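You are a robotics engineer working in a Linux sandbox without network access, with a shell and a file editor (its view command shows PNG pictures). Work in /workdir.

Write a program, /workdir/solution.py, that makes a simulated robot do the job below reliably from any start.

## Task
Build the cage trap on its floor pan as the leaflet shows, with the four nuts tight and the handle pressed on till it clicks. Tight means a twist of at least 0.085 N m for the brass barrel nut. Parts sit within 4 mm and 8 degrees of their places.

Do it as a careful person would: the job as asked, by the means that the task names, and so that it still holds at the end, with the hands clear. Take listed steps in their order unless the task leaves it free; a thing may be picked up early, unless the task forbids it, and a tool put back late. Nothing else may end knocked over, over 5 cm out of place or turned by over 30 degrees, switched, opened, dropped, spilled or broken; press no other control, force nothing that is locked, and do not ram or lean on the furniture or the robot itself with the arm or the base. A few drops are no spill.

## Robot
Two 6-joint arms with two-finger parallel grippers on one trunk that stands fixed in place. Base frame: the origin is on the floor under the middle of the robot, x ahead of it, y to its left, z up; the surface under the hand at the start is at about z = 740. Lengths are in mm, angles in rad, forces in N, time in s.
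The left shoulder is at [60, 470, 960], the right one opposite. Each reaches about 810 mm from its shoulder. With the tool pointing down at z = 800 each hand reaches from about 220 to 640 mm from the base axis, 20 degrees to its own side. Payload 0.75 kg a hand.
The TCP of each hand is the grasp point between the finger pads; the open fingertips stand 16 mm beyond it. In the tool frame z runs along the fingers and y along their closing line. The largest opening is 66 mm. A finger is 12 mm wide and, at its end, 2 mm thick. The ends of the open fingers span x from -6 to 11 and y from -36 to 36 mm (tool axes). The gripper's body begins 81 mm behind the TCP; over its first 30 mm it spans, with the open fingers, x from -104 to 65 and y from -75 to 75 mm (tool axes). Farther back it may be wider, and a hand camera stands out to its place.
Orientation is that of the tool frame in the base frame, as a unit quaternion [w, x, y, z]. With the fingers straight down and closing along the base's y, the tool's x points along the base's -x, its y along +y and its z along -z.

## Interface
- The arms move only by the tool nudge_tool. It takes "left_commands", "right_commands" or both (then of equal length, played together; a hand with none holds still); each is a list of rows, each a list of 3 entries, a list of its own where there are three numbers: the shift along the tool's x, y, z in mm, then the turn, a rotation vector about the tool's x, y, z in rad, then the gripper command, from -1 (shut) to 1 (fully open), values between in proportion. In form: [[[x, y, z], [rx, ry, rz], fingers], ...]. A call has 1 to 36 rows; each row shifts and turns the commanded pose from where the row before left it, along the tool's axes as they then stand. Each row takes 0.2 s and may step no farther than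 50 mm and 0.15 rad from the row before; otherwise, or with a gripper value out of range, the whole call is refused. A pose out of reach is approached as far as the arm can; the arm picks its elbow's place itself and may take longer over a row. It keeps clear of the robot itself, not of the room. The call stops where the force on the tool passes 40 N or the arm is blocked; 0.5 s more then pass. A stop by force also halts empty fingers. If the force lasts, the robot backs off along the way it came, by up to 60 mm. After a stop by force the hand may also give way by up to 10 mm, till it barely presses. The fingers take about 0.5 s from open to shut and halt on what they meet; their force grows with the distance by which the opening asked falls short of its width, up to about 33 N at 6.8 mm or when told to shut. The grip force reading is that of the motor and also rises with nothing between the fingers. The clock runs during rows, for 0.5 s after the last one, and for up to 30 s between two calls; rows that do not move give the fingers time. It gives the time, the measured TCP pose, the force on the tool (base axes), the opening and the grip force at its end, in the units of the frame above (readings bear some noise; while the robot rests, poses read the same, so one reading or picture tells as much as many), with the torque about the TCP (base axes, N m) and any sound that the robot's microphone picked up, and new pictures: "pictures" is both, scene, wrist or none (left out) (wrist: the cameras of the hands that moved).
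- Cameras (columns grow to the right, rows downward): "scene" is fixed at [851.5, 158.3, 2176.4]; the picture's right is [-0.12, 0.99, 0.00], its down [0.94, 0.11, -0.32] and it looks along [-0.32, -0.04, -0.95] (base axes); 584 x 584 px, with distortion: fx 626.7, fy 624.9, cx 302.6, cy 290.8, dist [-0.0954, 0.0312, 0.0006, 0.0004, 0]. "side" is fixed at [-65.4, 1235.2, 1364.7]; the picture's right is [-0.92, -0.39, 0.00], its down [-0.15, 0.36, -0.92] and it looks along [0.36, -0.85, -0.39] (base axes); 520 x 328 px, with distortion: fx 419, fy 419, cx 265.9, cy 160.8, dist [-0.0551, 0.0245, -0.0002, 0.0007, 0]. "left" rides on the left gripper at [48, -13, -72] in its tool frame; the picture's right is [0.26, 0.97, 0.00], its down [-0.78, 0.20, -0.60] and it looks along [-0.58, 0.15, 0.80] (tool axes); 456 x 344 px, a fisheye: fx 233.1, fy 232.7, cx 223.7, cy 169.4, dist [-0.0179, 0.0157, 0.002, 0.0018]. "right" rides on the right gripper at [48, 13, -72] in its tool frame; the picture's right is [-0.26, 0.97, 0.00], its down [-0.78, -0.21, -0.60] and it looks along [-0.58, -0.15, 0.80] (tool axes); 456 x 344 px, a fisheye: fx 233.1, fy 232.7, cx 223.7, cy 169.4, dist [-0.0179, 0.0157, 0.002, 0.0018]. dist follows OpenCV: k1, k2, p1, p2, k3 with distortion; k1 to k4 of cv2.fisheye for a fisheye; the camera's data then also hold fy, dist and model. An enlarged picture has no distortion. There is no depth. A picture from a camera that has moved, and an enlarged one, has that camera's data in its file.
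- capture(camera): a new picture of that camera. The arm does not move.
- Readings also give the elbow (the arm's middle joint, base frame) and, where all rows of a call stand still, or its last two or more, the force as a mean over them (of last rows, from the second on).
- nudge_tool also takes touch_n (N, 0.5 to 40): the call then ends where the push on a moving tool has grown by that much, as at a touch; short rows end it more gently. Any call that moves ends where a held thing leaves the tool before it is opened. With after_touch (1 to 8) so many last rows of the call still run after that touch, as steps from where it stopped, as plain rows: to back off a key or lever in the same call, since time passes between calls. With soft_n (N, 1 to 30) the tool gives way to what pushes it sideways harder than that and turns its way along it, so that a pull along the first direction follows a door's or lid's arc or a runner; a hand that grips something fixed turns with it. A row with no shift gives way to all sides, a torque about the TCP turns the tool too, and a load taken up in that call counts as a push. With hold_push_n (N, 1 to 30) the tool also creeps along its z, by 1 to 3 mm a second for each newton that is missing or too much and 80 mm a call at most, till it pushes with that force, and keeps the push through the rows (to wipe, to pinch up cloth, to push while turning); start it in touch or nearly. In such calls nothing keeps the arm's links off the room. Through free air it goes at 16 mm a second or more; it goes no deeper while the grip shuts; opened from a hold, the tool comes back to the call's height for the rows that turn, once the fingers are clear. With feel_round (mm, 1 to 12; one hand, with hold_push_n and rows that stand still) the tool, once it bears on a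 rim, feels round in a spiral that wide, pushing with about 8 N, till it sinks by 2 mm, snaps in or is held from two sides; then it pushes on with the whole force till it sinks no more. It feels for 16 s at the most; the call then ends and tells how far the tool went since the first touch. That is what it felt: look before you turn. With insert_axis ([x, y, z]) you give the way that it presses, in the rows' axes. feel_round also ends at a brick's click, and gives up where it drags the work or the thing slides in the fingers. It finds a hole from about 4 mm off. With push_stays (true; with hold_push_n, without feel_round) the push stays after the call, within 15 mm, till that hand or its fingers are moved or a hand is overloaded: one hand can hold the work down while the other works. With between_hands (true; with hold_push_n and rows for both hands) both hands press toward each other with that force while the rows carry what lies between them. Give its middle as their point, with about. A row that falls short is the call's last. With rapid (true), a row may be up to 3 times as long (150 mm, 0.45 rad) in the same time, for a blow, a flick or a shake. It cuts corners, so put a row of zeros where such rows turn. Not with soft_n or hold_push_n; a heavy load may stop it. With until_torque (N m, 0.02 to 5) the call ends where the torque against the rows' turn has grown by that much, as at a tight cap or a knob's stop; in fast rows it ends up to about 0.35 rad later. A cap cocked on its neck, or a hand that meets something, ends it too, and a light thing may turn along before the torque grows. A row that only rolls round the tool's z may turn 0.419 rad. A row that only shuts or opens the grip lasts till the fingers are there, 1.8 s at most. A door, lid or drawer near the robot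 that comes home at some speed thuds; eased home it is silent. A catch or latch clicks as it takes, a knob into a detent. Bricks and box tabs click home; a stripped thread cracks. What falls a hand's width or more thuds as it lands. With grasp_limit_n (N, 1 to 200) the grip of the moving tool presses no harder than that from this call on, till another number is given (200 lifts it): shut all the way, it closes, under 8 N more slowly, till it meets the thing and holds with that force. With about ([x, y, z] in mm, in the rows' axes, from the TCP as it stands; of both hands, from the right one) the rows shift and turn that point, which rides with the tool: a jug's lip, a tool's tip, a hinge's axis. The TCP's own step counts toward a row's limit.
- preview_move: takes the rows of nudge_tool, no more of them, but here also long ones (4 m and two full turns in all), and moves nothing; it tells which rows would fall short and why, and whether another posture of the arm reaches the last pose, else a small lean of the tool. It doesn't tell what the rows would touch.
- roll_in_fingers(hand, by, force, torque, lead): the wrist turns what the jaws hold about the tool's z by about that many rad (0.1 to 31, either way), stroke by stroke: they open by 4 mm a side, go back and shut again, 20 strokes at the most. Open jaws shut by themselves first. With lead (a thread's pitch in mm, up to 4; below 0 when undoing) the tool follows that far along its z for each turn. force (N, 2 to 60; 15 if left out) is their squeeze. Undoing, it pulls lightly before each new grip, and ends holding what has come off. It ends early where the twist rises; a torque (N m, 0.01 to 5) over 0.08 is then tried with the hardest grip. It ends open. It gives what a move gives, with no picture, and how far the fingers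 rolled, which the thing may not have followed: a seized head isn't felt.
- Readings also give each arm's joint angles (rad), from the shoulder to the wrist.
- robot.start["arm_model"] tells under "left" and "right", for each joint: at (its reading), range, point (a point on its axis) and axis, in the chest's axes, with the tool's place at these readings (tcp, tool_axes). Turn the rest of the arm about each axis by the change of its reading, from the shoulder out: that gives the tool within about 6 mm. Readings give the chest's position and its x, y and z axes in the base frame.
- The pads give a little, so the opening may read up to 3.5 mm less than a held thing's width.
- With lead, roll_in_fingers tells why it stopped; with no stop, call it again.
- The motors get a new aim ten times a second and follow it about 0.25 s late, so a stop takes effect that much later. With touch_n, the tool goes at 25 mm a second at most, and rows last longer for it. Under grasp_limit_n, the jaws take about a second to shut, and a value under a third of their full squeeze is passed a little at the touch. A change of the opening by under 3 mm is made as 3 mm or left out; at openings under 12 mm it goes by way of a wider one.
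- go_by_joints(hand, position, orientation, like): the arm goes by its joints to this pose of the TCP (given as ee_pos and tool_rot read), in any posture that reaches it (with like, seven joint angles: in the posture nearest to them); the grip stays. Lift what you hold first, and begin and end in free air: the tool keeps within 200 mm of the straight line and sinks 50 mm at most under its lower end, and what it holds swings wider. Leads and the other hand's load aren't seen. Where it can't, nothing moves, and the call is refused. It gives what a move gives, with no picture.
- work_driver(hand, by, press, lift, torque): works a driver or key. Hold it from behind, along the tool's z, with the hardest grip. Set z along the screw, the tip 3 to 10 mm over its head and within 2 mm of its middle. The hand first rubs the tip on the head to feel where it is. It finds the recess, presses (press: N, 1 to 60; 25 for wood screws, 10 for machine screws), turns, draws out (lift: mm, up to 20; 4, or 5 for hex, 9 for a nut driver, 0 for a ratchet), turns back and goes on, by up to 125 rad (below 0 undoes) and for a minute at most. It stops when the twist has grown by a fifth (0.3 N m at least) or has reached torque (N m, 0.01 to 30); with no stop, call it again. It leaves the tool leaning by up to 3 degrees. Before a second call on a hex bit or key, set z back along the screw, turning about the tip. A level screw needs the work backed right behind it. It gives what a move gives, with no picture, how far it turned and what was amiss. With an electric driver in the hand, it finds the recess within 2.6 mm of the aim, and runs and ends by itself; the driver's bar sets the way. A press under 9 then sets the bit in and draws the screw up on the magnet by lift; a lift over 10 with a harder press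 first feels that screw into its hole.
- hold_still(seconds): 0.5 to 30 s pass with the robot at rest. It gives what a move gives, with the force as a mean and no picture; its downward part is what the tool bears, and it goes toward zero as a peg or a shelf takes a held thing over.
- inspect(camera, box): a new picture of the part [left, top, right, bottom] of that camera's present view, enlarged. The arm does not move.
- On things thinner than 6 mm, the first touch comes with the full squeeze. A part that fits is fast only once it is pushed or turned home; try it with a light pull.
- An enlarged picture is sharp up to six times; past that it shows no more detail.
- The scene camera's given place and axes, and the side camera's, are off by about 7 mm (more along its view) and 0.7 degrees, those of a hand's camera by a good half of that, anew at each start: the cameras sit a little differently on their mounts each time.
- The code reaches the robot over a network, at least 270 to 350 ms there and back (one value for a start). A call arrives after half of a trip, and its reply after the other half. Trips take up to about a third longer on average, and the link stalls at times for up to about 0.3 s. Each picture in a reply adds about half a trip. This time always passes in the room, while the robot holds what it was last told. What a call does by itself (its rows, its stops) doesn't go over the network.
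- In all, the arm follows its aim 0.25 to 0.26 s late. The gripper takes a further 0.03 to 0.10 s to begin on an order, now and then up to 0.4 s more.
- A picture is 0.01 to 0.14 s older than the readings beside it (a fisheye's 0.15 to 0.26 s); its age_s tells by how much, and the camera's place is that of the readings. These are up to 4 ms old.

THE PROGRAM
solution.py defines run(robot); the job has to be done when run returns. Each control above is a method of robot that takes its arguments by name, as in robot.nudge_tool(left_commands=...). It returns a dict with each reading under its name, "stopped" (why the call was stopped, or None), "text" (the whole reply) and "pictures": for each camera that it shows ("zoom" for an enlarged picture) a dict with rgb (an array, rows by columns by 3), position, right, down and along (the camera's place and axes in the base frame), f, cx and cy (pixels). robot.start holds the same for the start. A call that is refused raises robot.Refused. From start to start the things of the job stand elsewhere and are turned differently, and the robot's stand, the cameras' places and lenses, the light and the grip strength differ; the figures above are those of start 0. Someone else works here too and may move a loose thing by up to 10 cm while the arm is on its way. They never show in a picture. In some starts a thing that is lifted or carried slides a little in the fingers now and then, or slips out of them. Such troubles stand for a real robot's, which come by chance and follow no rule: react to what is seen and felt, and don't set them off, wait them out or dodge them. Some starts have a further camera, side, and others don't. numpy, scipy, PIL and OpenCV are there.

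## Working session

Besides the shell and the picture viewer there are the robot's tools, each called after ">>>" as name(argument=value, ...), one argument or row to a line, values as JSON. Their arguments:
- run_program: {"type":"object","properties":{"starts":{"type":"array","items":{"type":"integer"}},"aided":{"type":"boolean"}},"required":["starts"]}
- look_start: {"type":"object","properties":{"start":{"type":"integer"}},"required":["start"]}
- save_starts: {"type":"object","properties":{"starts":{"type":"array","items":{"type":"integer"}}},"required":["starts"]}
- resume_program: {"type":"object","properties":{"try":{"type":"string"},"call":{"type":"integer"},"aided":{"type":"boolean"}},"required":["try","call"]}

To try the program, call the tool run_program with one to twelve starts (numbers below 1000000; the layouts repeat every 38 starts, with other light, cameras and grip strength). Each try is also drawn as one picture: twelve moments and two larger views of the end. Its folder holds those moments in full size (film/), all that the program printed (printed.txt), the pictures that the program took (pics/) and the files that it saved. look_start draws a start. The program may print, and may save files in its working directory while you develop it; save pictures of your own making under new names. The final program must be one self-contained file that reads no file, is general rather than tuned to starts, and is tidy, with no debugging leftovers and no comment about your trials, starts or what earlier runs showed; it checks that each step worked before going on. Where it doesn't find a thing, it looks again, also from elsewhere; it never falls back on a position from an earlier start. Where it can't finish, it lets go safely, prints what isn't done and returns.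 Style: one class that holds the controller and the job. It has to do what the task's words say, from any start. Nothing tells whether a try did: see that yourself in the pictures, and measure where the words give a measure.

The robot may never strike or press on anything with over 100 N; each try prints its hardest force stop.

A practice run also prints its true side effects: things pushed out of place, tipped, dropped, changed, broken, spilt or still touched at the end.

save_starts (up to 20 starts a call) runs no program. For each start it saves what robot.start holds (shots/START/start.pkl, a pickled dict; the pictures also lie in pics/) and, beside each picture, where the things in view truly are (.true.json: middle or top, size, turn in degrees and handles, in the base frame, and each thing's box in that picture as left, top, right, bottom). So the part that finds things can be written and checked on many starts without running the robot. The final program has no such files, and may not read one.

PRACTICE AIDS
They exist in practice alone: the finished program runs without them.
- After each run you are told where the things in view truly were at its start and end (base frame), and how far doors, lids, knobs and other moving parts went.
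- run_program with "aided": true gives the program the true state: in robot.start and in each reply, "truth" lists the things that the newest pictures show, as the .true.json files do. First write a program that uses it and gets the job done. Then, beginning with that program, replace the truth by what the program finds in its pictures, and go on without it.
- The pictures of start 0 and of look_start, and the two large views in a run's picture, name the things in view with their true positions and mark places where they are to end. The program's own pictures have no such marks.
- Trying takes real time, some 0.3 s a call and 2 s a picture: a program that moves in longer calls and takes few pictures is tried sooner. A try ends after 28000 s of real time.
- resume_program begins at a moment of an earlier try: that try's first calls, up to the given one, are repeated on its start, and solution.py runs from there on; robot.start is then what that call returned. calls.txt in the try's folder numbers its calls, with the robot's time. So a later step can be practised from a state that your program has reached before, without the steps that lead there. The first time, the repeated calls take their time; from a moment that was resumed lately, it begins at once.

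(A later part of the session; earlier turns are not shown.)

```bash
cd /workdir && wc -l src/*.py && cat src/a_head.py src/b_kit.py
```

```text
   228 src/a_head.py
   348 src/b_kit.py
   322 src/c_motion.py
   203 src/d_vision.py
    67 src/e_calib.py
   213 src/f_find.py
   197 src/g_plan.py
   442 src/h_job.py
  2020 total
"""Builds the cage trap on its floor pan with two arms.

Lengths are in mm, angles in rad. Poses are 4 x 4 matrices in the kit frame: its origin is on the
board under the middle of the pan, z points up and -y toward the trap's door.

The cameras and arms are first calibrated against the jig (board, racks and pan). Each part is then
found by fitting its edge model to pictures, gripped, measured again in the fingers, lowered into
its place and checked there.
"""
import contextlib
import functools
import itertools
import time
from types import SimpleNamespace as Record

import cv2
import numpy as np
from numpy.linalg import inv, norm
from scipy.spatial.transform import Rotation

X, Y, Z = range(3)
SIDES = (-1, 1)
CORNERS = tuple(itertools.product(SIDES, SIDES))
UPRIGHT = np.eye(4)[None]


# ---------------------------------------------------------------- poses

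def shift(offset):
    """The translation by each offset."""
    pose = np.tile(np.eye(4), np.shape(offset)[:-1] + (1, 1))
    pose[..., :3, 3] = offset
    return pose


def rise(height):
    """The translation along z by each height."""
    return shift(np.multiply.outer(height, [0, 0, 1]))


def turn(axis, angle):
    """The rotation about a coordinate axis by each angle."""
    pose = np.tile(np.eye(4), np.shape(angle) + (1, 1))
    a, b = (axis + 1) % 3, (axis + 2) % 3
    pose[..., a, a] = pose[..., b, b] = np.cos(angle)
    pose[..., b, a], pose[..., a, b] = np.sin(angle), -np.sin(angle)
    return pose


def motion(step, pivot=np.zeros(3)):
    """The rigid motion for each step: a shift and a rotation vector about the pivot."""
    pose = shift(step[..., :3] + pivot)
    pose[..., :3, :3] = Rotation.from_rotvec(step[..., 3:].reshape(-1, 3)).as_matrix().reshape(pose[..., :3, :3].shape)
    return pose @ shift(-pivot)


def between(start, end):
    """The shift and rotation vector that lead from one pose to another."""
    spin = Rotation.from_matrix(end[..., :3, :3] @ np.swapaxes(start[..., :3, :3], -1, -2))
    return np.concatenate([end[..., :3, 3] - start[..., :3, 3], spin.as_rotvec()], -1)


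def is_near(pose, other, mm, rad):
    return bool((norm(between(pose, other).reshape(2, 3), axis=1) < [mm, rad]).all())


def apply(pose, points):
    """Points of a frame in the coordinates of its parent."""
    origin = pose[..., :3, 3] if np.ndim(points) == 1 else pose[..., None, :3, 3]
    return points @ np.swapaxes(pose[..., :3, :3], -1, -2) + origin


def unit(vectors):
    return vectors / (norm(vectors, axis=-1, keepdims=True) + 1e-12)


def grid(*axes):
    return np.array(list(itertools.product(*axes)), float)


def ranked(costs):
    """The indices of the finite costs, from the lowest up."""
    order = np.argsort(costs, axis=None)[:np.isfinite(costs).sum()]
    return list(zip(*np.unravel_index(order, costs.shape)))


def spread(mm, rad, frame=np.eye(4)):
    """The covariance of a step with these standard deviations along and about a frame's axes."""
    root = np.kron(np.eye(2), frame[:3, :3]) * np.r_[np.ones(3) * mm, np.ones(3) * rad]
    return root @ root.T


# ---------------------------------------------------------------- solids

def solid(x, y, z, axis=None, edges="all"):
    """A box, or the cylinder along an axis that fills it. An extent is (low, high) or a half width.

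    edges tells what pictures show of it: "all", "sides" (a cylinder without its rims) or "none".
    """
    low, high = np.array([sorted(span) if np.ndim(span) else (-span, span) for span in (x, y, z)], float).T
    order = [X, Y, Z] if axis is None else [(axis + 1) % 3, (axis + 2) % 3, axis]
    pose = shift((low + high) / 2)
    pose[:3, :3] = np.eye(3)[:, order]
    return Record(pose=pose, half=((high - low) / 2)[order], round=axis is not None, edges=edges)


def varied(record, **changes):
    return Record(**{**vars(record), **changes})


def placed(pose, records):
    return [varied(each, pose=pose @ each.pose) for each in records]


def grown(solids, margin):
    return [varied(each, half=each.half + margin) for each in solids]


def at(x, y, *solids):
    return placed(shift([x, y, 0]), solids)


def packed(solids):
    """The poses, half sizes and roundness of solids as arrays."""
    return tuple(np.array([getattr(each, key) for each in solids]) for key in ("pose", "half", "round"))


def distance(solids, points, limit=30.0):
    """The signed distance from each point to the nearest solid, up to a limit."""
    result = np.full(len(points), limit)
    poses, halves, rounds = packed(solids)
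    centres, reaches = poses[:, :3, 3], np.einsum("nij,nj->ni", abs(poses[:, :3, :3]), halves) + limit
    points = np.ascontiguousarray(points.T)
    for k in np.flatnonzero(((centres + reaches > points.min(1)) & (centres - reaches < points.max(1))).all(1)):
        near = np.flatnonzero((abs(points[1:] - centres[k, 1:, None]) < reaches[k, 1:, None]).all(0))
        local = abs(poses[k, :3, :3].T @ (points[:, near] - centres[k, :, None]))
        if rounds[k]:
            gaps = np.array([np.hypot(local[X], local[Y]), local[Z]]) - halves[k, 1:, None]
        else:
            gaps = local - halves[k, :, None]
        result[near] = np.minimum(result[near], norm(np.maximum(gaps, 0), axis=0) + np.minimum(gaps.max(0), 0))
    return result


def hidden(solids, points, eye):
    """Whether a solid lies between each point and the eye."""
    poses, halves, rounds = packed(solids)
    centres = poses[:, :3, 3] - eye
    ray, k = np.nonzero((centres ** 2).sum(1) - (unit(points - eye) @ centres.T) ** 2 < (halves ** 2).sum(1))
    start = np.einsum("ni,nij->nj", -centres, poses[:, :3, :3])[k]
    way = np.einsum("ni,nij->nj", points[ray] - eye, poses[k, :3, :3]) + 1e-9
    half, is_round = halves[k] - 0.15, rounds[k, None] & [True, True, False]
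    square = (way[:, :2] ** 2).sum(1, keepdims=True)
    closest = -(start * way)[:, :2].sum(1, keepdims=True) / square
    chord = (half[:, :1] ** 2 - ((start + closest * way)[:, :2] ** 2).sum(1, keepdims=True)) / square
    middle = np.where(is_round, closest, -start / way)
    reach = np.where(is_round, np.sign(chord) * np.sqrt(abs(chord)), half / abs(way))
    crossed = np.maximum((middle - reach).max(1), 0) < np.minimum((middle + reach).min(1), 1)
    return np.bincount(ray[crossed], minlength=len(points)) > 0


def circle(radius, z):
    """Points about 0.7 mm apart on a level circle, and its tangents there."""
    angle = np.linspace(0, 2 * np.pi, int(9 * radius), endpoint=False)
    cos, sin = np.cos(angle), np.sin(angle)
    return np.c_[radius * cos, radius * sin, 0 * angle + z], np.c_[-sin, cos, 0 * angle]


def edge_samples(solids, holes):
    """Rows of point, tangent and radius; a radius marks an axis whose contour depends on the view."""
    rows = []
    for x, y, z, radius in holes:
        points, tangents = circle(radius, z)
        rows.append(np.c_[points + [x, y, 0], tangents, np.zeros(len(points))])
    for each in solids:
        creases = []
        if each.round and each.edges != "none":
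            axis = apply(each.pose, grid([0], [0], np.arange(0.5 - each.half[Z], each.half[Z])))
            rows += [np.c_[axis, np.tile([*each.pose[:3, Z], side * each.half[X]], (len(axis), 1))] for side in SIDES]
        if each.round and each.edges == "all":
            creases = [(*circle(each.half[X], side * each.half[Z]), np.eye(3)[Z]) for side in SIDES]
        elif each.edges == "all":
            for axis in (X, Y, Z):
                points = grid(*[np.arange(0.5 - h, h) if k == axis else (-h, h) for k, h in enumerate(each.half)])
                creases.append((points, np.tile(np.eye(3)[axis], (len(points), 1)), np.eye(3)[axis - 1]))
        for points, tangents, across in creases:
            # An edge shows where one or three of the four quarters around it are filled.
            quarters = [points + 0.2 * (a * across + b * np.cross(tangents, across)) for a, b in CORNERS]
            real = sum(distance(solids, apply(each.pose, quarter), 1.0) < 0 for quarter in quarters) % 2 == 1
            rows.append(np.c_[apply(each.pose, points), tangents @ each.pose[:3, :3].T, np.zeros(len(points))][real])
    return np.concatenate(rows)


def skin(solids, spacing):
    """Points that cover the surfaces of solids."""
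    patches = []
    for each in solids:
        points = grid(*[np.linspace(-1, 1, 2 + each.round + int(2 * h / spacing)) for h in each.half])
        points = points[abs(points).max(1) == 1]
        if each.round:
            points[:, :2] = unit(points[:, :2]) * abs(points[:, :2]).max(1, keepdims=True)
        patches.append(apply(each.pose, points * each.half))
    return np.concatenate(patches)


def shape(solids, holes=(), painted=None, **facts):
    """A body's model; so many of its solids are painted in its colour.

    A part's facts also hold its name, colour and mass (kg), its grasps and the orientations in which it rests.
    """
    points, paint = skin(solids, 6), skin(solids[:painted], 4)
    low, high = points.min(0), points.max(0)
    model = Record(solids=solids, edges=edge_samples(solids, holes), skin=points,
                   paint=0.8 * paint[::1 + len(paint) // 80] + 0.2 * paint.mean(0),
                   corners=grid(*zip(low, high)), middle=(low + high) / 2,
                   likes=UPRIGHT,  # the poses in which it is the same
                   twins=UPRIGHT,  # and those in which it looks much the same
                   round=False,  # whether its heading does not show
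                   mirrors=False,  # whether its sides mirror what is around it
                   distinct=0.2,  # how clearly its edges have to show when it is sought
                   squeeze=200,  # the grip that it bears
                   slotted=False,  # whether it goes into grooves
                   snaps=False,  # whether it is pressed on
                   lean=0.0,  # by how much it may lean when it is let go
                   drops=(0,))  # and how far above its seat that may be
    return varied(model, **facts)


# ---------------------------------------------------------------- the kit

TABLE = -18.0
BOARD = ((-199.7, 119.7), (-439.7, 439.7))
FIELD, CELL = ((-260, 150), (-490, 490)), 2  # where parts are sought, and on how fine a grid
DRAW = 46.0  # how far the board may be drawn toward the robot
BOARD_COLOUR = np.array([118.0, 94.0, 75.0])
RODS = ((52, 110), (52, -110), (-52, 110), (-52, -110))
PEGS = tuple((-85, -200 - 62 * k) for k in range(4))  # on which the posts stand ready
ROD_TOP, PEG_TOP = 122.0, 21.5
SPIKES = np.array([(*rod, z) for rod in RODS for z in np.arange(ROD_TOP, 0, -12)])  # rods slip between sample points
NUT_SEAT, THREAD = 111.0, 4.8  # the height of a tight nut, and how far above that the thread takes it
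PITCH, TIGHT, SNAP = 0.8, 0.13, 3.0
PINCH = np.array([3.0, 0.0, 11.0])  # the middle of the pads' contact, in the tool frame
IN_PADS = np.array([1, 0, 1, 0, 1, 0])  # the components of a step that slide a part between the pads
SEATED = (3.3, 0.12)  # how far off and askew a part may sit
TRAP = solid(66, 123, (0, 111))
BEYOND = [solid(x, y, (TABLE - 2, TABLE))  # the floor, the leaflet and the box of spares
          for x, y in (((-900, -241), 900), ((140, 900), 900), ((0, 140), (-900, -470)))]

# The ranges of red over green, green over blue and green, in a picture balanced on the board.
YELLOW = ((0.95, 1.5), (1.6, 99), (45, 999))
RED = ((1.52, 99), (0.3, 99), (8, 999))
BLUE = ((0, 0.95), (0, 0.8), (20, 999))
GREEN = ((0, 0.9), (0.9, 1.7), (20, 999))
GREY = ((0.85, 1.1), (0.85, 1.1), (80, 999))
BLACK = ((0.75, 1.13), (0.8, 1.2), (2, 125))


def ground(points):
    """The height of the board or the table under each point."""
    low, high = np.transpose(BOARD)
    return np.where(((points[..., :2] > low) & (points[..., :2] < high)).all(-1), 0, TABLE)


def cells(points):
    """The index of each point in the grid over the field."""
    return tuple(((points[..., k].clip(low, high - CELL) - low) / CELL).round().astype(int)
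                 for k, (low, high) in enumerate(FIELD))


def is_upright(pose):
    return abs(pose[Z, Z]) > 0.998


def spun(poses, count, span=2 * np.pi):
    """Each pose in so many headings, evenly spread over a span."""
    return (turn(Z, np.arange(count) * span / count)[:, None] @ poses).reshape(-1, 4, 4)


def rack(x, y, half_length, yaw):
    """A wooden rack with a slot for one panel."""
    rails = [solid(half_length + 9, (2.2 * side, 9 * side), (0, 16)) for side in SIDES]
    ends = [solid(((half_length + 1) * side, (half_length + 9) * side), 2.2, (0, 16)) for side in SIDES]
    return placed(shift([x, y, 0]) @ turn(Z, yaw), rails + ends)


def jig():
    """Everything that stays put: the board, the racks and the pan between its cleats."""
    solids = [solid(*BOARD, (TABLE, 0)), solid(65.7, 124.7, (0, 3)),
              solid(42, (47, 57), (3, 17)), *at(0, 82, solid(22, 22, (3, 8.5), Z)),
              *rack(20, 300, 102, np.pi / 2), *rack(85, 300, 102, np.pi / 2),
              *rack(-105, 385, 44, 0), *rack(-105, 315, 38, 0), *rack(-105, 245, 44, 0)]
    for side in SIDES:
        solids += at(73 * side, 0, solid(5.8, 39.8, (0, 7.9))) + at(0, 132 * side, solid(24.8, 5.8, (0, 7.9)))
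        solids += at(52 * side, 0, solid(1.4, 102, (3, 7))) + at(0, 110 * side, solid(44, 1.4, (3, 7)))
        solids += at(24 * side, 20, solid(2, 2, (3, 13.5), Z))
        solids += at(45, -300 + 66 * side, solid(60, 5, (0, 12), edges="none"))
    for rod, peg in zip(RODS, PEGS):
        solids += at(*rod, solid(2.5, 2.5, (3, ROD_TOP - 1), Z, "sides"))
        solids += at(*peg, solid(2, 2, (0, PEG_TOP), Z, "none"))
    holds = grasps(18, [(-153, 385, 11), (-147, 315, 11), (-153, 245, 11)], (0, 180), 60)
    holds += grasps(18, [(20, 406, 11)], (90, -90), 60) + grasps(4, [(*peg, 12) for peg in PEGS], (90, -90), 45)
    return shape(solids + at(-145, 122.5, solid(36, 36, (0, 8), edges="none")), [(0, 82, 8.5, 18)], grasps=holds)


def grasps(width, points, headings, lean, cost=0.0, frame=np.eye(4), depth=0.0, least=0):
    """The ways to pinch at each point: closing across a heading, and leaning along it by up to so many degrees."""
    tilts = [tilt for tilt in np.arange(-180, 180, 7.5) if least <= abs(tilt) <= lean]
    poses = [shift(point) @ frame @ turn(Z, np.radians(heading)) @ turn(Y, np.radians(180 - tilt))
             for point in points for heading in headings for tilt in tilts]
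    return [Record(pose=pose @ rise(depth) @ shift(-PINCH), width=width, cost=cost, room=0, steep=0, approach=None)
            for pose in poses]


def edge_grasps(width, height, heading):
    """The ways to take a plate that lies flat by two opposite edges, with the fingertips on what is under it."""
    return [varied(hold, room=-3) for side in SIDES for hold in
            grasps(width, [(0, 0, height)], (heading, heading + 180), 38, 3, turn(X, side * np.pi / 2), -2)]
< truncated lines 328-332 >
...old


def mesh_panel(name, half_length, height, colour, drops):
    frame = [solid(half_length, 1.5, (z, z + 3), X, "sides") for z in (0, height - 3)]
    frame += [solid((half_length * side, (half_length - 3) * side), 1.5, (0, height), Z, "sides") for side in SIDES]
    along = (half_length - 14) * np.sin(np.linspace(-1.4, 1.4, 7 if half_length > 60 else 3))
    return shape(frame + [solid(half_length - 4, 0.6, (4, height - 4), edges="none")], name=name, colour=colour,
                 mass=4e-6 * half_length * height, likes=spun(UPRIGHT, 2), slotted=True, drops=drops,
                 grasps=grasps(3, grid(along, [0], [height - 16]), (0, 180), 90)
                 + grasps(3, grid(along, [0], [height - 8]), (0, 180), 90, 0.8)
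                 + edge_grasps(height, height / 2, 0) * (height < WIDE),
                 rests=spun(turn(X, [0, np.pi / 2]), 24, np.pi))


def post():
    lips = [solid((7, 13), (2.1 * side, 7 * side), (0, 105)) for side in SIDES]
    holds = [hold for z, least in ((90, 0), (50, 37)) for hold in
             grasps(20, [(0, -3, z)], (0, 180), 120, least=least) + grasps(20, [(3, 0, z)], (90, -90), 120, least=least)
             + grasps(24, [(1.5, -1.5, z)], (45, -135), 90, 1.5, depth=4, least=least)]
    return shape([solid(7, 7, (0, 105))] + lips + placed(turn(Z, -np.pi / 2), lips), [(0, 0, 0, 3.2), (0, 0, 105, 3.2)],
                 name="corner post", colour=GREY, mirrors=True, mass=0.05, drops=(0, 10), grasps=holds,
                 twins=shift([3, -3, 0]) @ spun(UPRIGHT, 4) @ shift([-3, 3, 0]),
                 rests=spun(np.r_[UPRIGHT, turn(Y, np.pi / 2) @ turn(Z, np.radians([0, 45, 90, 180, 270]))], 36))


def roof():
    solids = [solid(46, (104, 120), (0, 3)), solid(46, (-106, -94), (0, 3)), solid(12, (-94, 104), (0, 3)),
              solid(7.8, (0, 40), (3, 20)), *at(0, 20, solid(4, 4, (20, 31.5), Z)),
              *at(0, -52, solid(2, 2, (3, 21.5), Z))]
    for side in SIDES:
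        solids += [solid((46 * side, 63 * side), 120, (0, 3)), solid((2.5 * side, 6.3 * side), (-93, -87), (3, 11)),
                   solid((13 * side, 45 * side), (-93, 103), (0.5, 1.5), edges="none")]
    return shape(solids, [(x, y, z, 3.5) for x, y in RODS for z in (0, 3)],
                 name="roof", colour=GREY, mass=0.1, rests=spun(UPRIGHT, 120),
                 grasps=grasps(16, grid([0], (7, 33), [13]), (90, -90), 53) + grasps(40, [(0, 20, 13)], (0, 180), 75))


def treadle():
    return shape([solid(34, 42.5, (0, 2)), solid(16, (39.5, 42.5), (2, 24))],
                 [(24 * side, 27.5, 2, 3.1) for side in SIDES], name="treadle", colour=YELLOW, mass=0.02,
                 lean=0.07, drops=(0, 3, 6), rests=spun(UPRIGHT, 48),
                 grasps=grasps(3, grid((-7, 0), [41], [12.5]), (0, 180), 53)
                 + grasps(3, grid((-10, 0, 10), [41], [18]), (0, 180), 68, 0.5)
                 + grasps(32, grid([0], [41], (12.5, 18)), (90, -90), 68, 1.0))


def shutter():
    return shape([solid(44, 1.5, (0, 100)), solid(20, 1.5, (100, 135))], name="shutter", colour=RED, mass=0.03,
                 likes=spun(UPRIGHT, 2), slotted=True, drops=(0, 8), rests=spun(turn(X, [0, np.pi / 2]), 48),
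                 grasps=grasps(3, [(0, 0, 126), (-11, 0, 122), (11, 0, 122), (-28, 0, 80), (28, 0, 80)], (0, 180), 90)
                 + edge_grasps(40, 113, 90))


def cup():
    return shape([solid(17, 17, (0, 26), Z)], [(0, 0, 26, 15.5)], name="bait cup", colour=RED, mass=0.01, squeeze=12,
                 likes=spun(UPRIGHT, 24), twins=np.array([np.eye(4), rise(26) @ turn(Y, np.pi)]), round=True, lean=0.2,
                 grasps=grasps(34, [(0, 0, 19)], range(0, 360, 30), 60)
                 + grasps(34, [(0, 0, 23)], range(0, 360, 15), 83, 0.5, least=30),
                 rests=np.r_[UPRIGHT, spun(turn(Y, [0.35, 0.7, 1.1, np.pi / 2]), 16)])


def nut():
    return shape([solid(7, 7, (0.8, 15.2), Z), solid(6.4, 6.4, (0, 16), Z)], [(0, 0, 0, 3.05), (0, 0, 16, 3.05)],
                 name="nut", colour=YELLOW, mass=0.015, round=True, distinct=0.14,
                 likes=spun(np.array([np.eye(4), rise(16) @ turn(Y, np.pi)]), 24),
                 grasps=grasps(14, [(0, 0, 10)], range(0, 360, 30), 53)
                 + grasps(14, [(0, 0, 8)], (0, 180), 180, 0.3, depth=-2.5),
                 rests=np.r_[UPRIGHT, spun(turn(Y, [np.pi / 2]), 12, np.pi)])


def lever():
    return shape([solid(6.9, 6.9, (0, 15.7), Z), solid(1.2, (-50, -7), (1.6, 4), Y, "sides"),
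                  solid(1.2, (-53.2, -50.8), (4, 15), Z)], [(0, 0, 0, 2.6), (0, 0, 15.7, 2.6)],
                 name="lever", colour=BLUE, mass=0.01, painted=1, distinct=0.14, twins=spun(UPRIGHT, 10),
                 grasps=grasps(14, [(0, 0, 10)], (60, 90, 120, 240, 270, 300), 75)
                 + grasps(14, [(0, 0, 11)], (0, 30, 150, 180, 210, 330), 135, 0.3, depth=-2.5)
                 + grasps(3, [(0, -52, 10)], range(0, 360, 20), 60, 4)
                 + grasps(3, [(0, -52, 11)], (0, 180), 135, 4, least=67),
                 rests=spun(np.r_[turn(Y, [0, np.pi / 2, -np.pi / 2]), turn(X, [-0.45, 0.35])], 36))


def handle():
    """A bar with rounded edges on a round socket."""
    core, radius, bar = np.array([(-4.7, 4.7), (-35.6, 35.6), (18.6, 25.8)]), 4, []
    for axis in (X, Y, Z):
        bar.append(solid(*(core + np.outer(np.eye(3)[axis], SIDES) * (radius + 0.1)), edges="none"))
        spans = [[ends] if k == axis else np.add.outer(ends, [-radius, radius]) for k, ends in enumerate(core)]
        bar += [solid(*extents, axis, "sides") for extents in itertools.product(*spans)]
    return shape(bar + [solid(8.7, 8.7, (0, 14.6), Z)], name="handle", colour=BLACK, mass=0.02,
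                 likes=spun(UPRIGHT, 2), drops=(SNAP,), snaps=True,
                 grasps=grasps(18, [(0, 0, 22)], (90, -90), 90)
                 + grasps(18, grid([0], (-28, 28), [22]), (90, -90), 90, 2)
                 + grasps(17, [(0, 0, 6)], (0, 180), 180, 1, least=90)
                 + grasps(15, grid([0], (-28, 28), [22.5]), (90, -90), 180, frame=turn(Y, np.pi / 2)),
                 rests=np.r_[spun(UPRIGHT, 18, np.pi), spun(turn(X, [-0.3, 0, 0.3]) @ turn(Y, np.pi / 2), 36)])


def site(x, y, z, entry=0.0, quarters=0):
    """A part's place, turned by so many quarters; going down, the part enters it this far above."""
    return Record(pose=shift([x, y, z]) @ turn(Z, quarters * np.pi / 2), entry=entry, aloft=False, drop=0, cost=0)


def leaflet():
    """The steps in their order: a part's shape, the places that the jig has for it, and its seats in the trap."""
    return [
        (treadle(), [site(-145, 122.5, 8, 8)], [site(0, -7.5, 3, 11)]),
        (cup(), [None], [site(0, 82, 3, 5.5)]),
        (mesh_panel("bait guard", 38, 62, GREY, (0,)), [site(-105, 315, 0, 16)], [site(0, 52, 3, 14)]),
        (post(), [site(*peg, 0, PEG_TOP) for peg in PEGS],
         [site(x, y, 3, ROD_TOP - 3, quarters) for (x, y), quarters in zip(RODS, (-1, 2, 0, 1))]),
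        (mesh_panel("long panel", 102, 100, GREEN, (0, 8, 16, 25, 35)), [site(x, 300, 0, 16, 1) for x in (20, 85)],
         [site(x, 0, 7, 101, 1) for x in (52, -52)]),
        (mesh_panel("end panel", 44, 100, GREEN, (0, 8, 16)), [site(-105, 385, 0, 16)], [site(0, 110, 7, 101)]),
        (roof(), [site(45, -300, 12)], [site(0, 0, 108, ROD_TOP - 108)]),
        (nut(), [None] * 4, [site(x, y, NUT_SEAT + THREAD, ROD_TOP - NUT_SEAT - THREAD) for x, y in RODS]),
        (handle(), [None], [site(0, 20, 128, 12)]),
        (lever(), [None], [site(0, -52, 111, 18.5)]),
        (shutter(), [site(-105, 245, 0, 16)], [site(0, -110, 7, 120)]),
    ]


# ---------------------------------------------------------------- the robot

LINKS = ((Z, (0, 0, 0)), (Y, (0, 0, 0)), (Y, (59.55, 0, 300)), (Z, (0, 0, 300)), (Y, (0, 0, 0)), (Z, (0, 0, 199.7)))
JOINT_LOW = np.array([-2.2, -1.6, 0.40, -2.6, 0.25, -2.98])
JOINT_HIGH = np.array([2.2, 1.21, 2.75, 2.6, 2.13, 2.98])
STEADY = 0.62  # with its elbow straighter than this, an arm wanders up and down
MASSES = ((1, 0.9, (42, 0, 210)), (2, 0.35, (0, 0, 120)), (3, 0.45, (0, 0, -45)), (5, 0.9, (-8, 0, -115)))  # link, kg
SAG = np.array([0, 2.3, 1.9, 10, 7, 10]) * 1e-3  # rad that a joint yields for each N m
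STICTION = np.array([2.5, 5.5, 5.2, 1.8, 2.4, 2]) * 1e-3  # rad by which a moving joint trails its command
STICTION_GAIN = np.array([0, 1.1, 0, 0, 0, 0]) * 1e-3  # and what each N m adds to that
LEAST_STEP = np.array([3, 3, 5, 7, 7, 20]) * 1e-4  # rad; a joint that is to move less is not pushed fully
# An arm misses its aim by the tool's wander, and by each joint's unforeseen sag and friction.
MISS_SIZE = np.r_[[1.1] * 3, np.array([4, 4, 4, 0.6, 1, 1, 1.5, 2, 1, 0.8, 2.5, 1.5, 1, 1, 1]) * 1e-3]
MISS_MEMORY = np.repeat([0.82, 0.97, 0.99], 6)  # the share of each that lasts from row to row
WIDE = 66.0
BACK, HOVER = 50.0, 15.0  # how far a hand stands off before a grip, and a part above its entry
LEAN = 0.22  # the most that a hand may lean away from a grasp so as to reach it
PLAYS = {20: 0.0, 12: 0.4, 7: 2.0}  # how much wider than a part the jaws may come to it, and how awkward that is
DARING = (0, 1.5, 3)  # how much of the room round the fingers a grasp may do without, if need be
MATCH = 0.41  # the share of its edges that has to show for a body to count as seen
JITTER = spread(0.12, 0.0006)  # what the readings leave open of a camera's pose
SHOVE = spread([7, 7, 0], [0, 0, 0.2])  # what a knock does to a resting part


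def chain(joints):
    """The frame after each joint, from the shoulder; the last one is the tool's."""
    frames = [np.eye(4)]
    for k, (axis, offset) in enumerate(LINKS):
        frames.append(frames[-1] @ shift(offset) @ turn(axis, joints[..., k]))
    return np.stack(frames[1:], -3)


def hinges(frames):
    """A point on each joint's axis, and that axis."""
    return frames[..., :3, 3], np.stack([frames[..., k, :3, axis] for k, (axis, _) in enumerate(LINKS)], -2)


def jacobian(frames):
    """The tool's step for a radian of each joint, one in each row."""
    pivots, axes = hinges(frames)
    return np.concatenate([np.cross(axes, pivots[..., -1:, :] - pivots), axes], -1)


def unchain(tools):
    """The joint angles for tool poses in the shoulder's frame; out of reach the arm is stretched."""
    (ahead, _, up), forearm, hand = LINKS[2][1], LINKS[3][1][Z], LINKS[5][1][Z]
    upper, bend = np.hypot(ahead, up), np.arctan2(ahead, up)
    x, y, z = np.moveaxis(apply(tools, np.array([0, 0, -hand])), -1, 0)
    elbow = np.arccos(np.clip((x * x + y * y + z * z - upper ** 2 - forearm ** 2) / (2 * upper * forearm), -1, 1))
    waist = np.arctan2(y, x)
    lean = np.arctan2(np.hypot(x, y), z) - np.arctan2(forearm * np.sin(elbow), upper + forearm * np.cos(elbow))
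    wrist = turn(Y, -lean - elbow) @ turn(Z, -waist) @ tools
    return np.stack([waist, lean - bend, elbow + bend, np.arctan2(wrist[..., 1, 2], wrist[..., 0, 2]),
                     np.arccos(np.clip(wrist[..., 2, 2], -1, 1)), np.arctan2(wrist[..., 2, 1], -wrist[..., 2, 0])], -1)


def shortfall(tools):
    """By how much the wrist is out of reach for tool poses in the shoulder's frame."""
    wrists = apply(tools, -np.array(LINKS[5][1]))
    far = norm(wrists, axis=-1)
    return far - 605.8 * np.cos(np.maximum(np.arccos(wrists[..., Z] / far) - 1.37, 0.14))


def leaned(tools, most, point):
    """Tool poses in the shoulder's frame, turned about a point of theirs by up to this angle into reach."""
    lack = shortfall(tools)
    if not most or lack.max() < 0:
        return tools
    pivots = apply(tools, point)
    step = np.concatenate([0 * pivots, most * unit(np.cross(tools[..., :3, Z], pivots))], -1)
    gain = np.maximum(lack - shortfall(motion(step, pivots) @ tools), 1e-6)
    return motion(step * np.clip(lack / gain, 0, 1)[..., None], pivots) @ tools


def backed(tools, mm, steep):
    """Tool poses drawn back along the fingers, and upward so many times as much."""
    return shift(mm * unit(np.multiply.outer(steep, [0, 0, 1]) - tools[..., :3, Z])) @ tools


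def gravity_torque(joints, load):
    """The torque (N m) that the arm's weight and a load (kg) put on each joint."""
    frames = chain(joints)
    pivots, axes = hinges(frames)
    torque = np.zeros(joints.shape)
    for link, mass, centre in MASSES + ((5, load, PINCH),):
        levers = apply(frames[..., link, :, :], np.array(centre))[..., None, :] - pivots
        torque[..., :link + 1] += (np.cross(levers, [0, 0, -9.81e-3 * mass]) * axes).sum(-1)[..., :link + 1]
    return torque


def finger_section(z):
    """A finger's span in x, and in y from its tip's inner face, at this z of the tool."""
    stations = ((-80, -24, 22, 8, 30), (-55, -28, 28, 8, 30), (-35, -21, 20, 5.5, 26), (16, -2.5, 8.5, 0, 2))
    heights, *spans = np.transpose(stations)
    return np.reshape([np.interp(z, heights, span) for span in spans], (2, 2))


def finger_solids(opening):
    """Boxes that enclose both fingers."""
    solids = []
    for back, front in itertools.pairwise((-80, -55, -48, -41, -34, -27, -20, -13, -6, 1, 9, 16.5)):
        both = np.c_[finger_section(back), finger_section(front)]
        x, y = np.c_[both.min(1), both.max(1)]
        solids += [solid(x, side * (y + opening / 2), (back, front)) for side in SIDES]
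    return solids


def finger_skin():
    """Points on the shut finger at +y, closer together toward its tip."""
    slices = [(z, solid(*finger_section(z), (z, z))) for z in (16, 12, 7, 1, -6, -14, -23, -33, -44, -56, -70)]
    return np.concatenate([np.unique(skin([section], 4 + (16 - z) / 7), axis=0) for z, section in slices])


def palm_skin(side):
    """Points on the hand's body, so close together at its front that no rod fits between them."""
    fine, coarse = (skin(PALM + LENS[side], spacing) for spacing in (10, 16))
    return np.r_[fine[fine[:, Z] > -80], coarse[coarse[:, Z] < -80]]


THROAT = grid([3], np.linspace(-0.5, 0.5, 9), range(-30, -70, -6))  # the space between jaws that are 1 mm open
BITE = grid((1, 5), np.linspace(-0.48, 0.48, 25), [13]).reshape(2, -1, 3)  # and two lines between their tips
PALM = [solid((-23, 21), 76, (-110, -79)), solid((-39, 28), 30, (-138, -88)), solid((-70, -39), 16, (-140, -112)),
        solid((-114, -65), 27, (-147, -99))]
LENS = {side: [solid((20, 64), (4 * side, -28 * side), (-94, -66))] for side in SIDES}
LIMBS = ((1, solid((-30, 85), 45, (0, 330))), (2, solid(25, 40, (0, 180))), (3, solid(24, 48, (-120, 22))),
         (4, solid((-25, 42), 36, (0, 62))))
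STAND = [solid((-400, 175), 610, (760, 836)), solid((-260, -140), 60, (836, 1800), Z)]  # in the robot's base frame
STAND += [solid((-30, 150), (380 * side, 560 * side), (836, 985), Z) for side in SIDES]
ROOM = [solid((-245, 700), 900, (TABLE - 40, TABLE)), solid((160, 500), 380, (TABLE, 60)),
        solid((180, 500), 380, (60, 150)), solid((205, 500), 380, (150, 320)),
        solid((20, 320), (-760, -470), (TABLE, 35))]
```

```bash
cd /workdir && cat src/g_plan.py
```

```text
    # ------------------------------------------------------------ planning

    def holder(self, part):
        return next((arm for arm in self.arms if arm.held is part), None)

    @staticmethod
    def stations(tools, lift, steep=0.0):
        """The tool's poses on its way in to a grip, and up again with the part."""
        return np.stack([backed(tools, BACK, steep), backed(tools, BACK / 3, steep), tools,
                         rise(lift / 3) @ tools, rise(lift) @ tools])

    @staticmethod
    def lift(place):
        return 0 if place.aloft else place.entry + HOVER

    @staticmethod
    def goals(seat):
        """The places at which a part may be let go so as to end in a seat."""
        return [Record(pose=rise(drop) @ seat.pose @ like, entry=seat.entry - drop, aloft=False, drop=drop,
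                       cost=drop / 8, seat=seat) for like in seat.shape.likes for drop in seat.shape.drops]

    def efforts(self, form, places, holds, lean, slack=0.0):
        """How awkward each arm finds each grasp at each place; infinite if it takes more lean or leaves less slack."""
        poses = np.array([hold.pose for hold in holds])
        tools = np.array([place.pose for place in places])[:, None] @ poses
        entries, costs = np.transpose([(place.entry, place.cost) for place in places])[..., None]
        off_centre = norm((apply(poses, PINCH) - form.middle)[:, :2], axis=1)
        costs = costs + [hold.cost for hold in holds] + off_centre / 100 + tools[..., Z, Z] + 1
        efforts = np.full((2,) + costs.shape, np.inf)
        some = (tools[..., Z, :3] @ skin(PALM, 999).T).min(-1) + tools[..., Z, 3] > TABLE
        for arm, effort in zip(self.arms * int(some.any()), efforts):
            stations = np.stack([tools[some], (rise(entries + 4) @ tools)[some]])
            leeway = self.leeway(self.solve(arm, stations, lean)).min(0)
            strain = 0.15 / np.clip(leeway + 0.05, 0.05, 0.6) + shortfall(inv(arm.base) @ stations).max(0).clip(0) / 4
            effort[some] = np.where(leeway > slack, costs[some] + strain, np.inf)
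        return efforts

    def fits(self, arm, form, place, hold, play, solids):
        """Whether the arm has room among solids to take or leave a part at a place, its jaws this much wider."""
        postures = self.solve(arm, self.stations(place.pose @ hold.pose, self.lift(place), hold.steep))
        throat = apply(self.tool(arm, postures[2]), THROAT * [1, hold.width + play, 1])
        return self.leeway(postures).min() > -0.01 and distance(solids, throat, 3.0).min() > 2 and all(
            self.clearance(arm, some, solids + placed(place.pose, form.solids), hold.width + play, limit=1).min()
            > hold.room - self.daring for some in (postures[2], postures))

    def can_pass(self, form, place, *grips):
        """Whether two arms can hold a part at once, and each come and go, without touching."""
        for moving, still in itertools.permutations(grips):
            solids = self.arm_solids(still.arm, self.solve(still.arm, place.pose @ still.hold.pose), still.hold.width)
            if not self.fits(moving.arm, form, place, moving.hold, 20, grown(solids, 4)):
                return False
        return True

    def stopovers(self, part, count=120):
        """Random free places where a part can change its grasp: on the board, or in the air between the arms."""
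        draw, form, solids = self.random.uniform, part.shape, self.kit_solids(part)[1:]
        headings, middle = turn(Z, draw(0, 2 * np.pi, count)), (self.arms[0].base + self.arms[1].base)[:3, 3] / 2
        tilts = turn(Y, draw(-2, 2, count) * (np.arange(count) % 2)) @ turn(Z, draw(0, 2 * np.pi, count))
        points = middle + draw((230, -130, 20), (390, 130, 110), (count, 3))
        flying = shift(points) @ headings @ tilts @ shift(-form.middle)
        standing = shift(draw((-175, -400, 0), (-20, 210, 0), (count, 3))) @ headings
        kinds = [(flying, True, 0, 40)] + [(standing, False, 0, 14)] * (not form.slotted)
        if side := np.round(part.pose[Z, X]) * (not form.slotted):
            lying = standing @ rise(2 - (side * form.corners[:, X]).min()) @ turn(Y, -side * np.pi / 2)
            kinds.append((lying, False, 2, 20))
        return [Record(pose=pose, entry=0, aloft=aloft, drop=drop, seat=None, cost=least / gap + drop)
                for poses, aloft, drop, least in kinds for pose in poses
                if (gap := distance(solids, apply(pose, form.skin[::1 + len(form.skin) // 400]), 50.0).min()) > least]

    def improvise(self, arm, part, solids, holds):
        """Grasps for a part that lies cramped or far away: some of one width, shifted and skewed till they fit."""
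        own, limits = placed(part.pose, part.shape.solids), np.array([4, 2, 3.5, 0.5, 0.2, 0.4])
        poses, opening = part.pose @ np.array([hold.pose for hold in holds]), holds[0].width + min(PLAYS)
        draw = self.random.uniform

        def rate(picks, steps, stations=(0, 1, 2, 4)):
            """The score and the room of each varied grasp; a step's last component is the steepness of the way in."""
            tools = poses[picks] @ motion(steps[:, :6] * limits, PINCH)
            postures = self.solve(arm, self.stations(tools, self.lift(part), 4 * steps[:, 6] ** 2))
            lack = shortfall(inv(arm.base) @ tools).clip(0) + 100 * (0.01 - self.leeway(postures).min(0)).clip(0)
            gaps = distance(own, apply(tools, BITE.reshape(-1, 3) * [1, opening, 1]).reshape(-1, 3))
            bite = opening * (0.5 - gaps).clip(0, 1).reshape(-1, *BITE.shape[:2]).mean(2).max(1)
            lack += 1.5 * (holds[0].width - 1.5 - bite).clip(0)
            room = np.where(lack < 20, 1.0, -99)
            batches = map(list, itertools.batched(np.flatnonzero(lack < 20), 200))
            for station, some in itertools.product(stations, batches):
                room[some] = room[some].clip(max=self.clearance(arm, postures[station, some], solids + own, opening, 1))
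            return np.c_[room - lack - 0.5 * (steps ** 2).sum(1) * bool(stations), room]

        picks, steps = self.random.integers(len(holds), size=40000), draw(-1, 1, (40000, 7))
        steps = np.clip(steps * draw(0, 1.6, (len(steps), 1)) * [0.7, 0.5, 0.7, 1.5, 1, 1, 1], -1, 1)
        kept = np.argsort(shortfall(inv(arm.base) @ poses[picks] @ motion(steps[:, :6] * limits, PINCH)).clip(0))[:8000]
        for stations, count in (((), 3000), ((2,), 200)):
            kept = kept[np.argsort(-rate(picks[kept], steps[kept], stations)[:, 0])[:count]]
        picks, steps, ratings = picks[kept], steps[kept], rate(picks[kept], steps[kept])
        for size in np.geomspace(0.3, 0.03, 14):
            order = np.argsort(-ratings[:, 0])
            distinct = order[np.sort(np.unique(picks[order], return_index=True)[1])[:8]]
            kept = np.r_[distinct, order[:10]]
            parents = np.tile(kept, 7)
            tries = np.clip(steps[parents] + self.random.normal(0, size, (len(parents), 7)), -1, 1)
            ratings = np.r_[ratings[kept], rate(picks[parents], tries)]
            picks, steps = picks[np.r_[kept, parents]], np.r_[steps[kept], tries]
        for pick, step, room in zip(picks[:len(distinct)], steps, (ratings[:, 1] - 0.8).clip(-6, 0)):
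            hold = varied(holds[pick], room=room, cost=holds[pick].cost + 3 * step @ step - 2 * room)
            change = step[:6] * limits
            yield varied(hold, pose=hold.pose @ motion(change * IN_PADS, PINCH),
                         approach=varied(hold, pose=hold.pose @ motion(change, PINCH), steep=4 * step[6] ** 2))

    def plan(self, part, goals, detour=3.0, makeshifts=None):
        """A part's next move toward one of the goals, or None; it goes to a stopover if that saves this much effort."""
        form, holder, solids, room = part.shape, self.holder(part), self.kit_solids(part) + self.scenery, {}
        holds = form.grasps + ([varied(form.grasps[0], pose=inv(holder.grip), width=holder.width, room=-1)]
                               if holder else makeshifts or [])
        if holder:
            starts = np.full((2, len(holds), 1), np.inf)
            starts[int(holder is self.arms[1]), -1] = 0
        else:
            starts = self.efforts(form, [part], list(map(approach, holds)), LEAN)[:, 0, :, None] + list(PLAYS.values())
        starts += self.whim * self.random.random((2, len(holds), 1))
        ends = self.efforts(form, goals, holds, form.lean).transpose(0, 2, 1)

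        def has_room(a, hold, place, play):
            key = (a, play, hold.width, *(place.pose @ hold.pose).round(2).flat)
            if key not in room:
                room[key] = self.fits(self.arms[a], form, place, hold, play, solids)
            return room[key]

        @functools.cache
        def can_start(a, g, p):
            return holder or has_room(a, approach(holds[g]), part, list(PLAYS)[p])

        def can_end(a, g, k):
            cannot_press = form.snaps and goals[k].seat and norm(apply(holds[g].pose, PINCH)[:2]) > 12
            return not cannot_press and has_room(a, holds[g], goals[k], 10)

        def grips(costs, works, count):
            """The easiest grip that works, or so many of them, above all those that suit the way the part lies."""
            found, tools = {}, part.pose @ np.array([hold.pose for hold in holds])[:, None]
            luck = self.random.exponential(1.5, (2, len(holds), 1))
            luck += 8 * abs(tools[..., Z, Y]) + tools[..., Z, Z].clip(-0.6)
            for a, g, k in ranked(costs + (count > 1) * luck):
                if len(found) < count and (a, g) not in found and works(a, g, k):
                    found[a, g] = Record(arm=self.arms[a], hold=holds[g], cost=costs[a, g, k])
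            return list(found.values())

        first = grips(starts, can_start, 1)
        if makeshifts is None and not (first and first[0].cost < 6):
            kinds = [list(kind) for _, kind in itertools.groupby(form.grasps, lambda hold: hold.width)]
            return self.plan(part, goals, detour, [hold for arm in self.arms for kind in kinds
                                                   for hold in self.improvise(arm, part, solids, kind)])
        last = first and grips(ends, can_end, 1)
        if not last:
            return None
        direct = next((Record(part=part, arm=self.arms[a], hold=holds[g], place=goals[k],
                              cost=starts[a, g, p] + ends[a, g, k])
                       for a, g, p, k in ranked(starts[..., None] + ends[:, :, None])
                       if can_start(a, g, p) and can_end(a, g, k)), None)
        cost = first[0].cost + last[0].cost + detour
        if direct and direct.cost < cost:
            return direct
        move = self.plan_stopover(part, grips(starts, can_start, 70), grips(ends, can_end, 70), solids)
        return varied(move, cost=cost) if move else direct

    def plan_stopover(self, part, firsts, seconds, solids):
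        """The move to the best place where one of the first grips can change to one of the second, or None."""
        form, places, legs, hands, sides = part.shape, self.stopovers(part), [], [], []
        for grips in (firsts, seconds):
            holds = [grip.hold for grip in grips]
            sides.append(np.array([int(grip.arm is self.arms[1]) for grip in grips]))
            legs.append(self.efforts(form, places, holds, 0, 0.15)[sides[-1], :, np.arange(len(grips))].T
                        + [2 * grip.cost for grip in grips])
            hands.append(apply(np.array([hold.pose for hold in holds]), PINCH - grid([0], [0], (0, 40, 110))))
        gaps = (norm(hands[0][:, None] - hands[1], axis=-1) / (22, 55, 150)).min(-1)
        costs = legs[0][:, :, None] + legs[1][:, None]
        apart = (gaps > 1) & (sides[0][:, None] != sides[1])
        costs[[place.aloft for place in places]] += np.where(apart, 4 / (1 + gaps), np.inf)
        costs += self.random.exponential(1, costs.shape)

        @functools.cache
        def has_room(v, leg, k):
            grip = (firsts, seconds)[leg][k]
            return self.fits(grip.arm, form, places[v], grip.hold, 16, solids)

        passes = ((places[v], firsts[g], seconds[h]) for v, g, h in ranked(costs)[:20000]
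                  if has_room(v, 0, g) and has_room(v, 1, h))
        for place, first, second in itertools.islice(passes, 1500):
            if not place.aloft or self.can_pass(form, place, first, second):
                return Record(part=part, arm=first.arm, hold=first.hold, place=place, next_hold=second.hold)
        return None

    def plan_aside(self, part):
        """The next move that brings a part to a handy place: back into its rack, or onto the board before the pan."""
        places = [place for place in self.stopovers(part, 400)
                  if not (place.aloft or place.drop) and place.pose[X, 3] < -125 and place.pose[Y, 3] < 50][:40]
        return self.plan(part, places + [varied(part.home, seat=None)] if part.home else places, 10)
```

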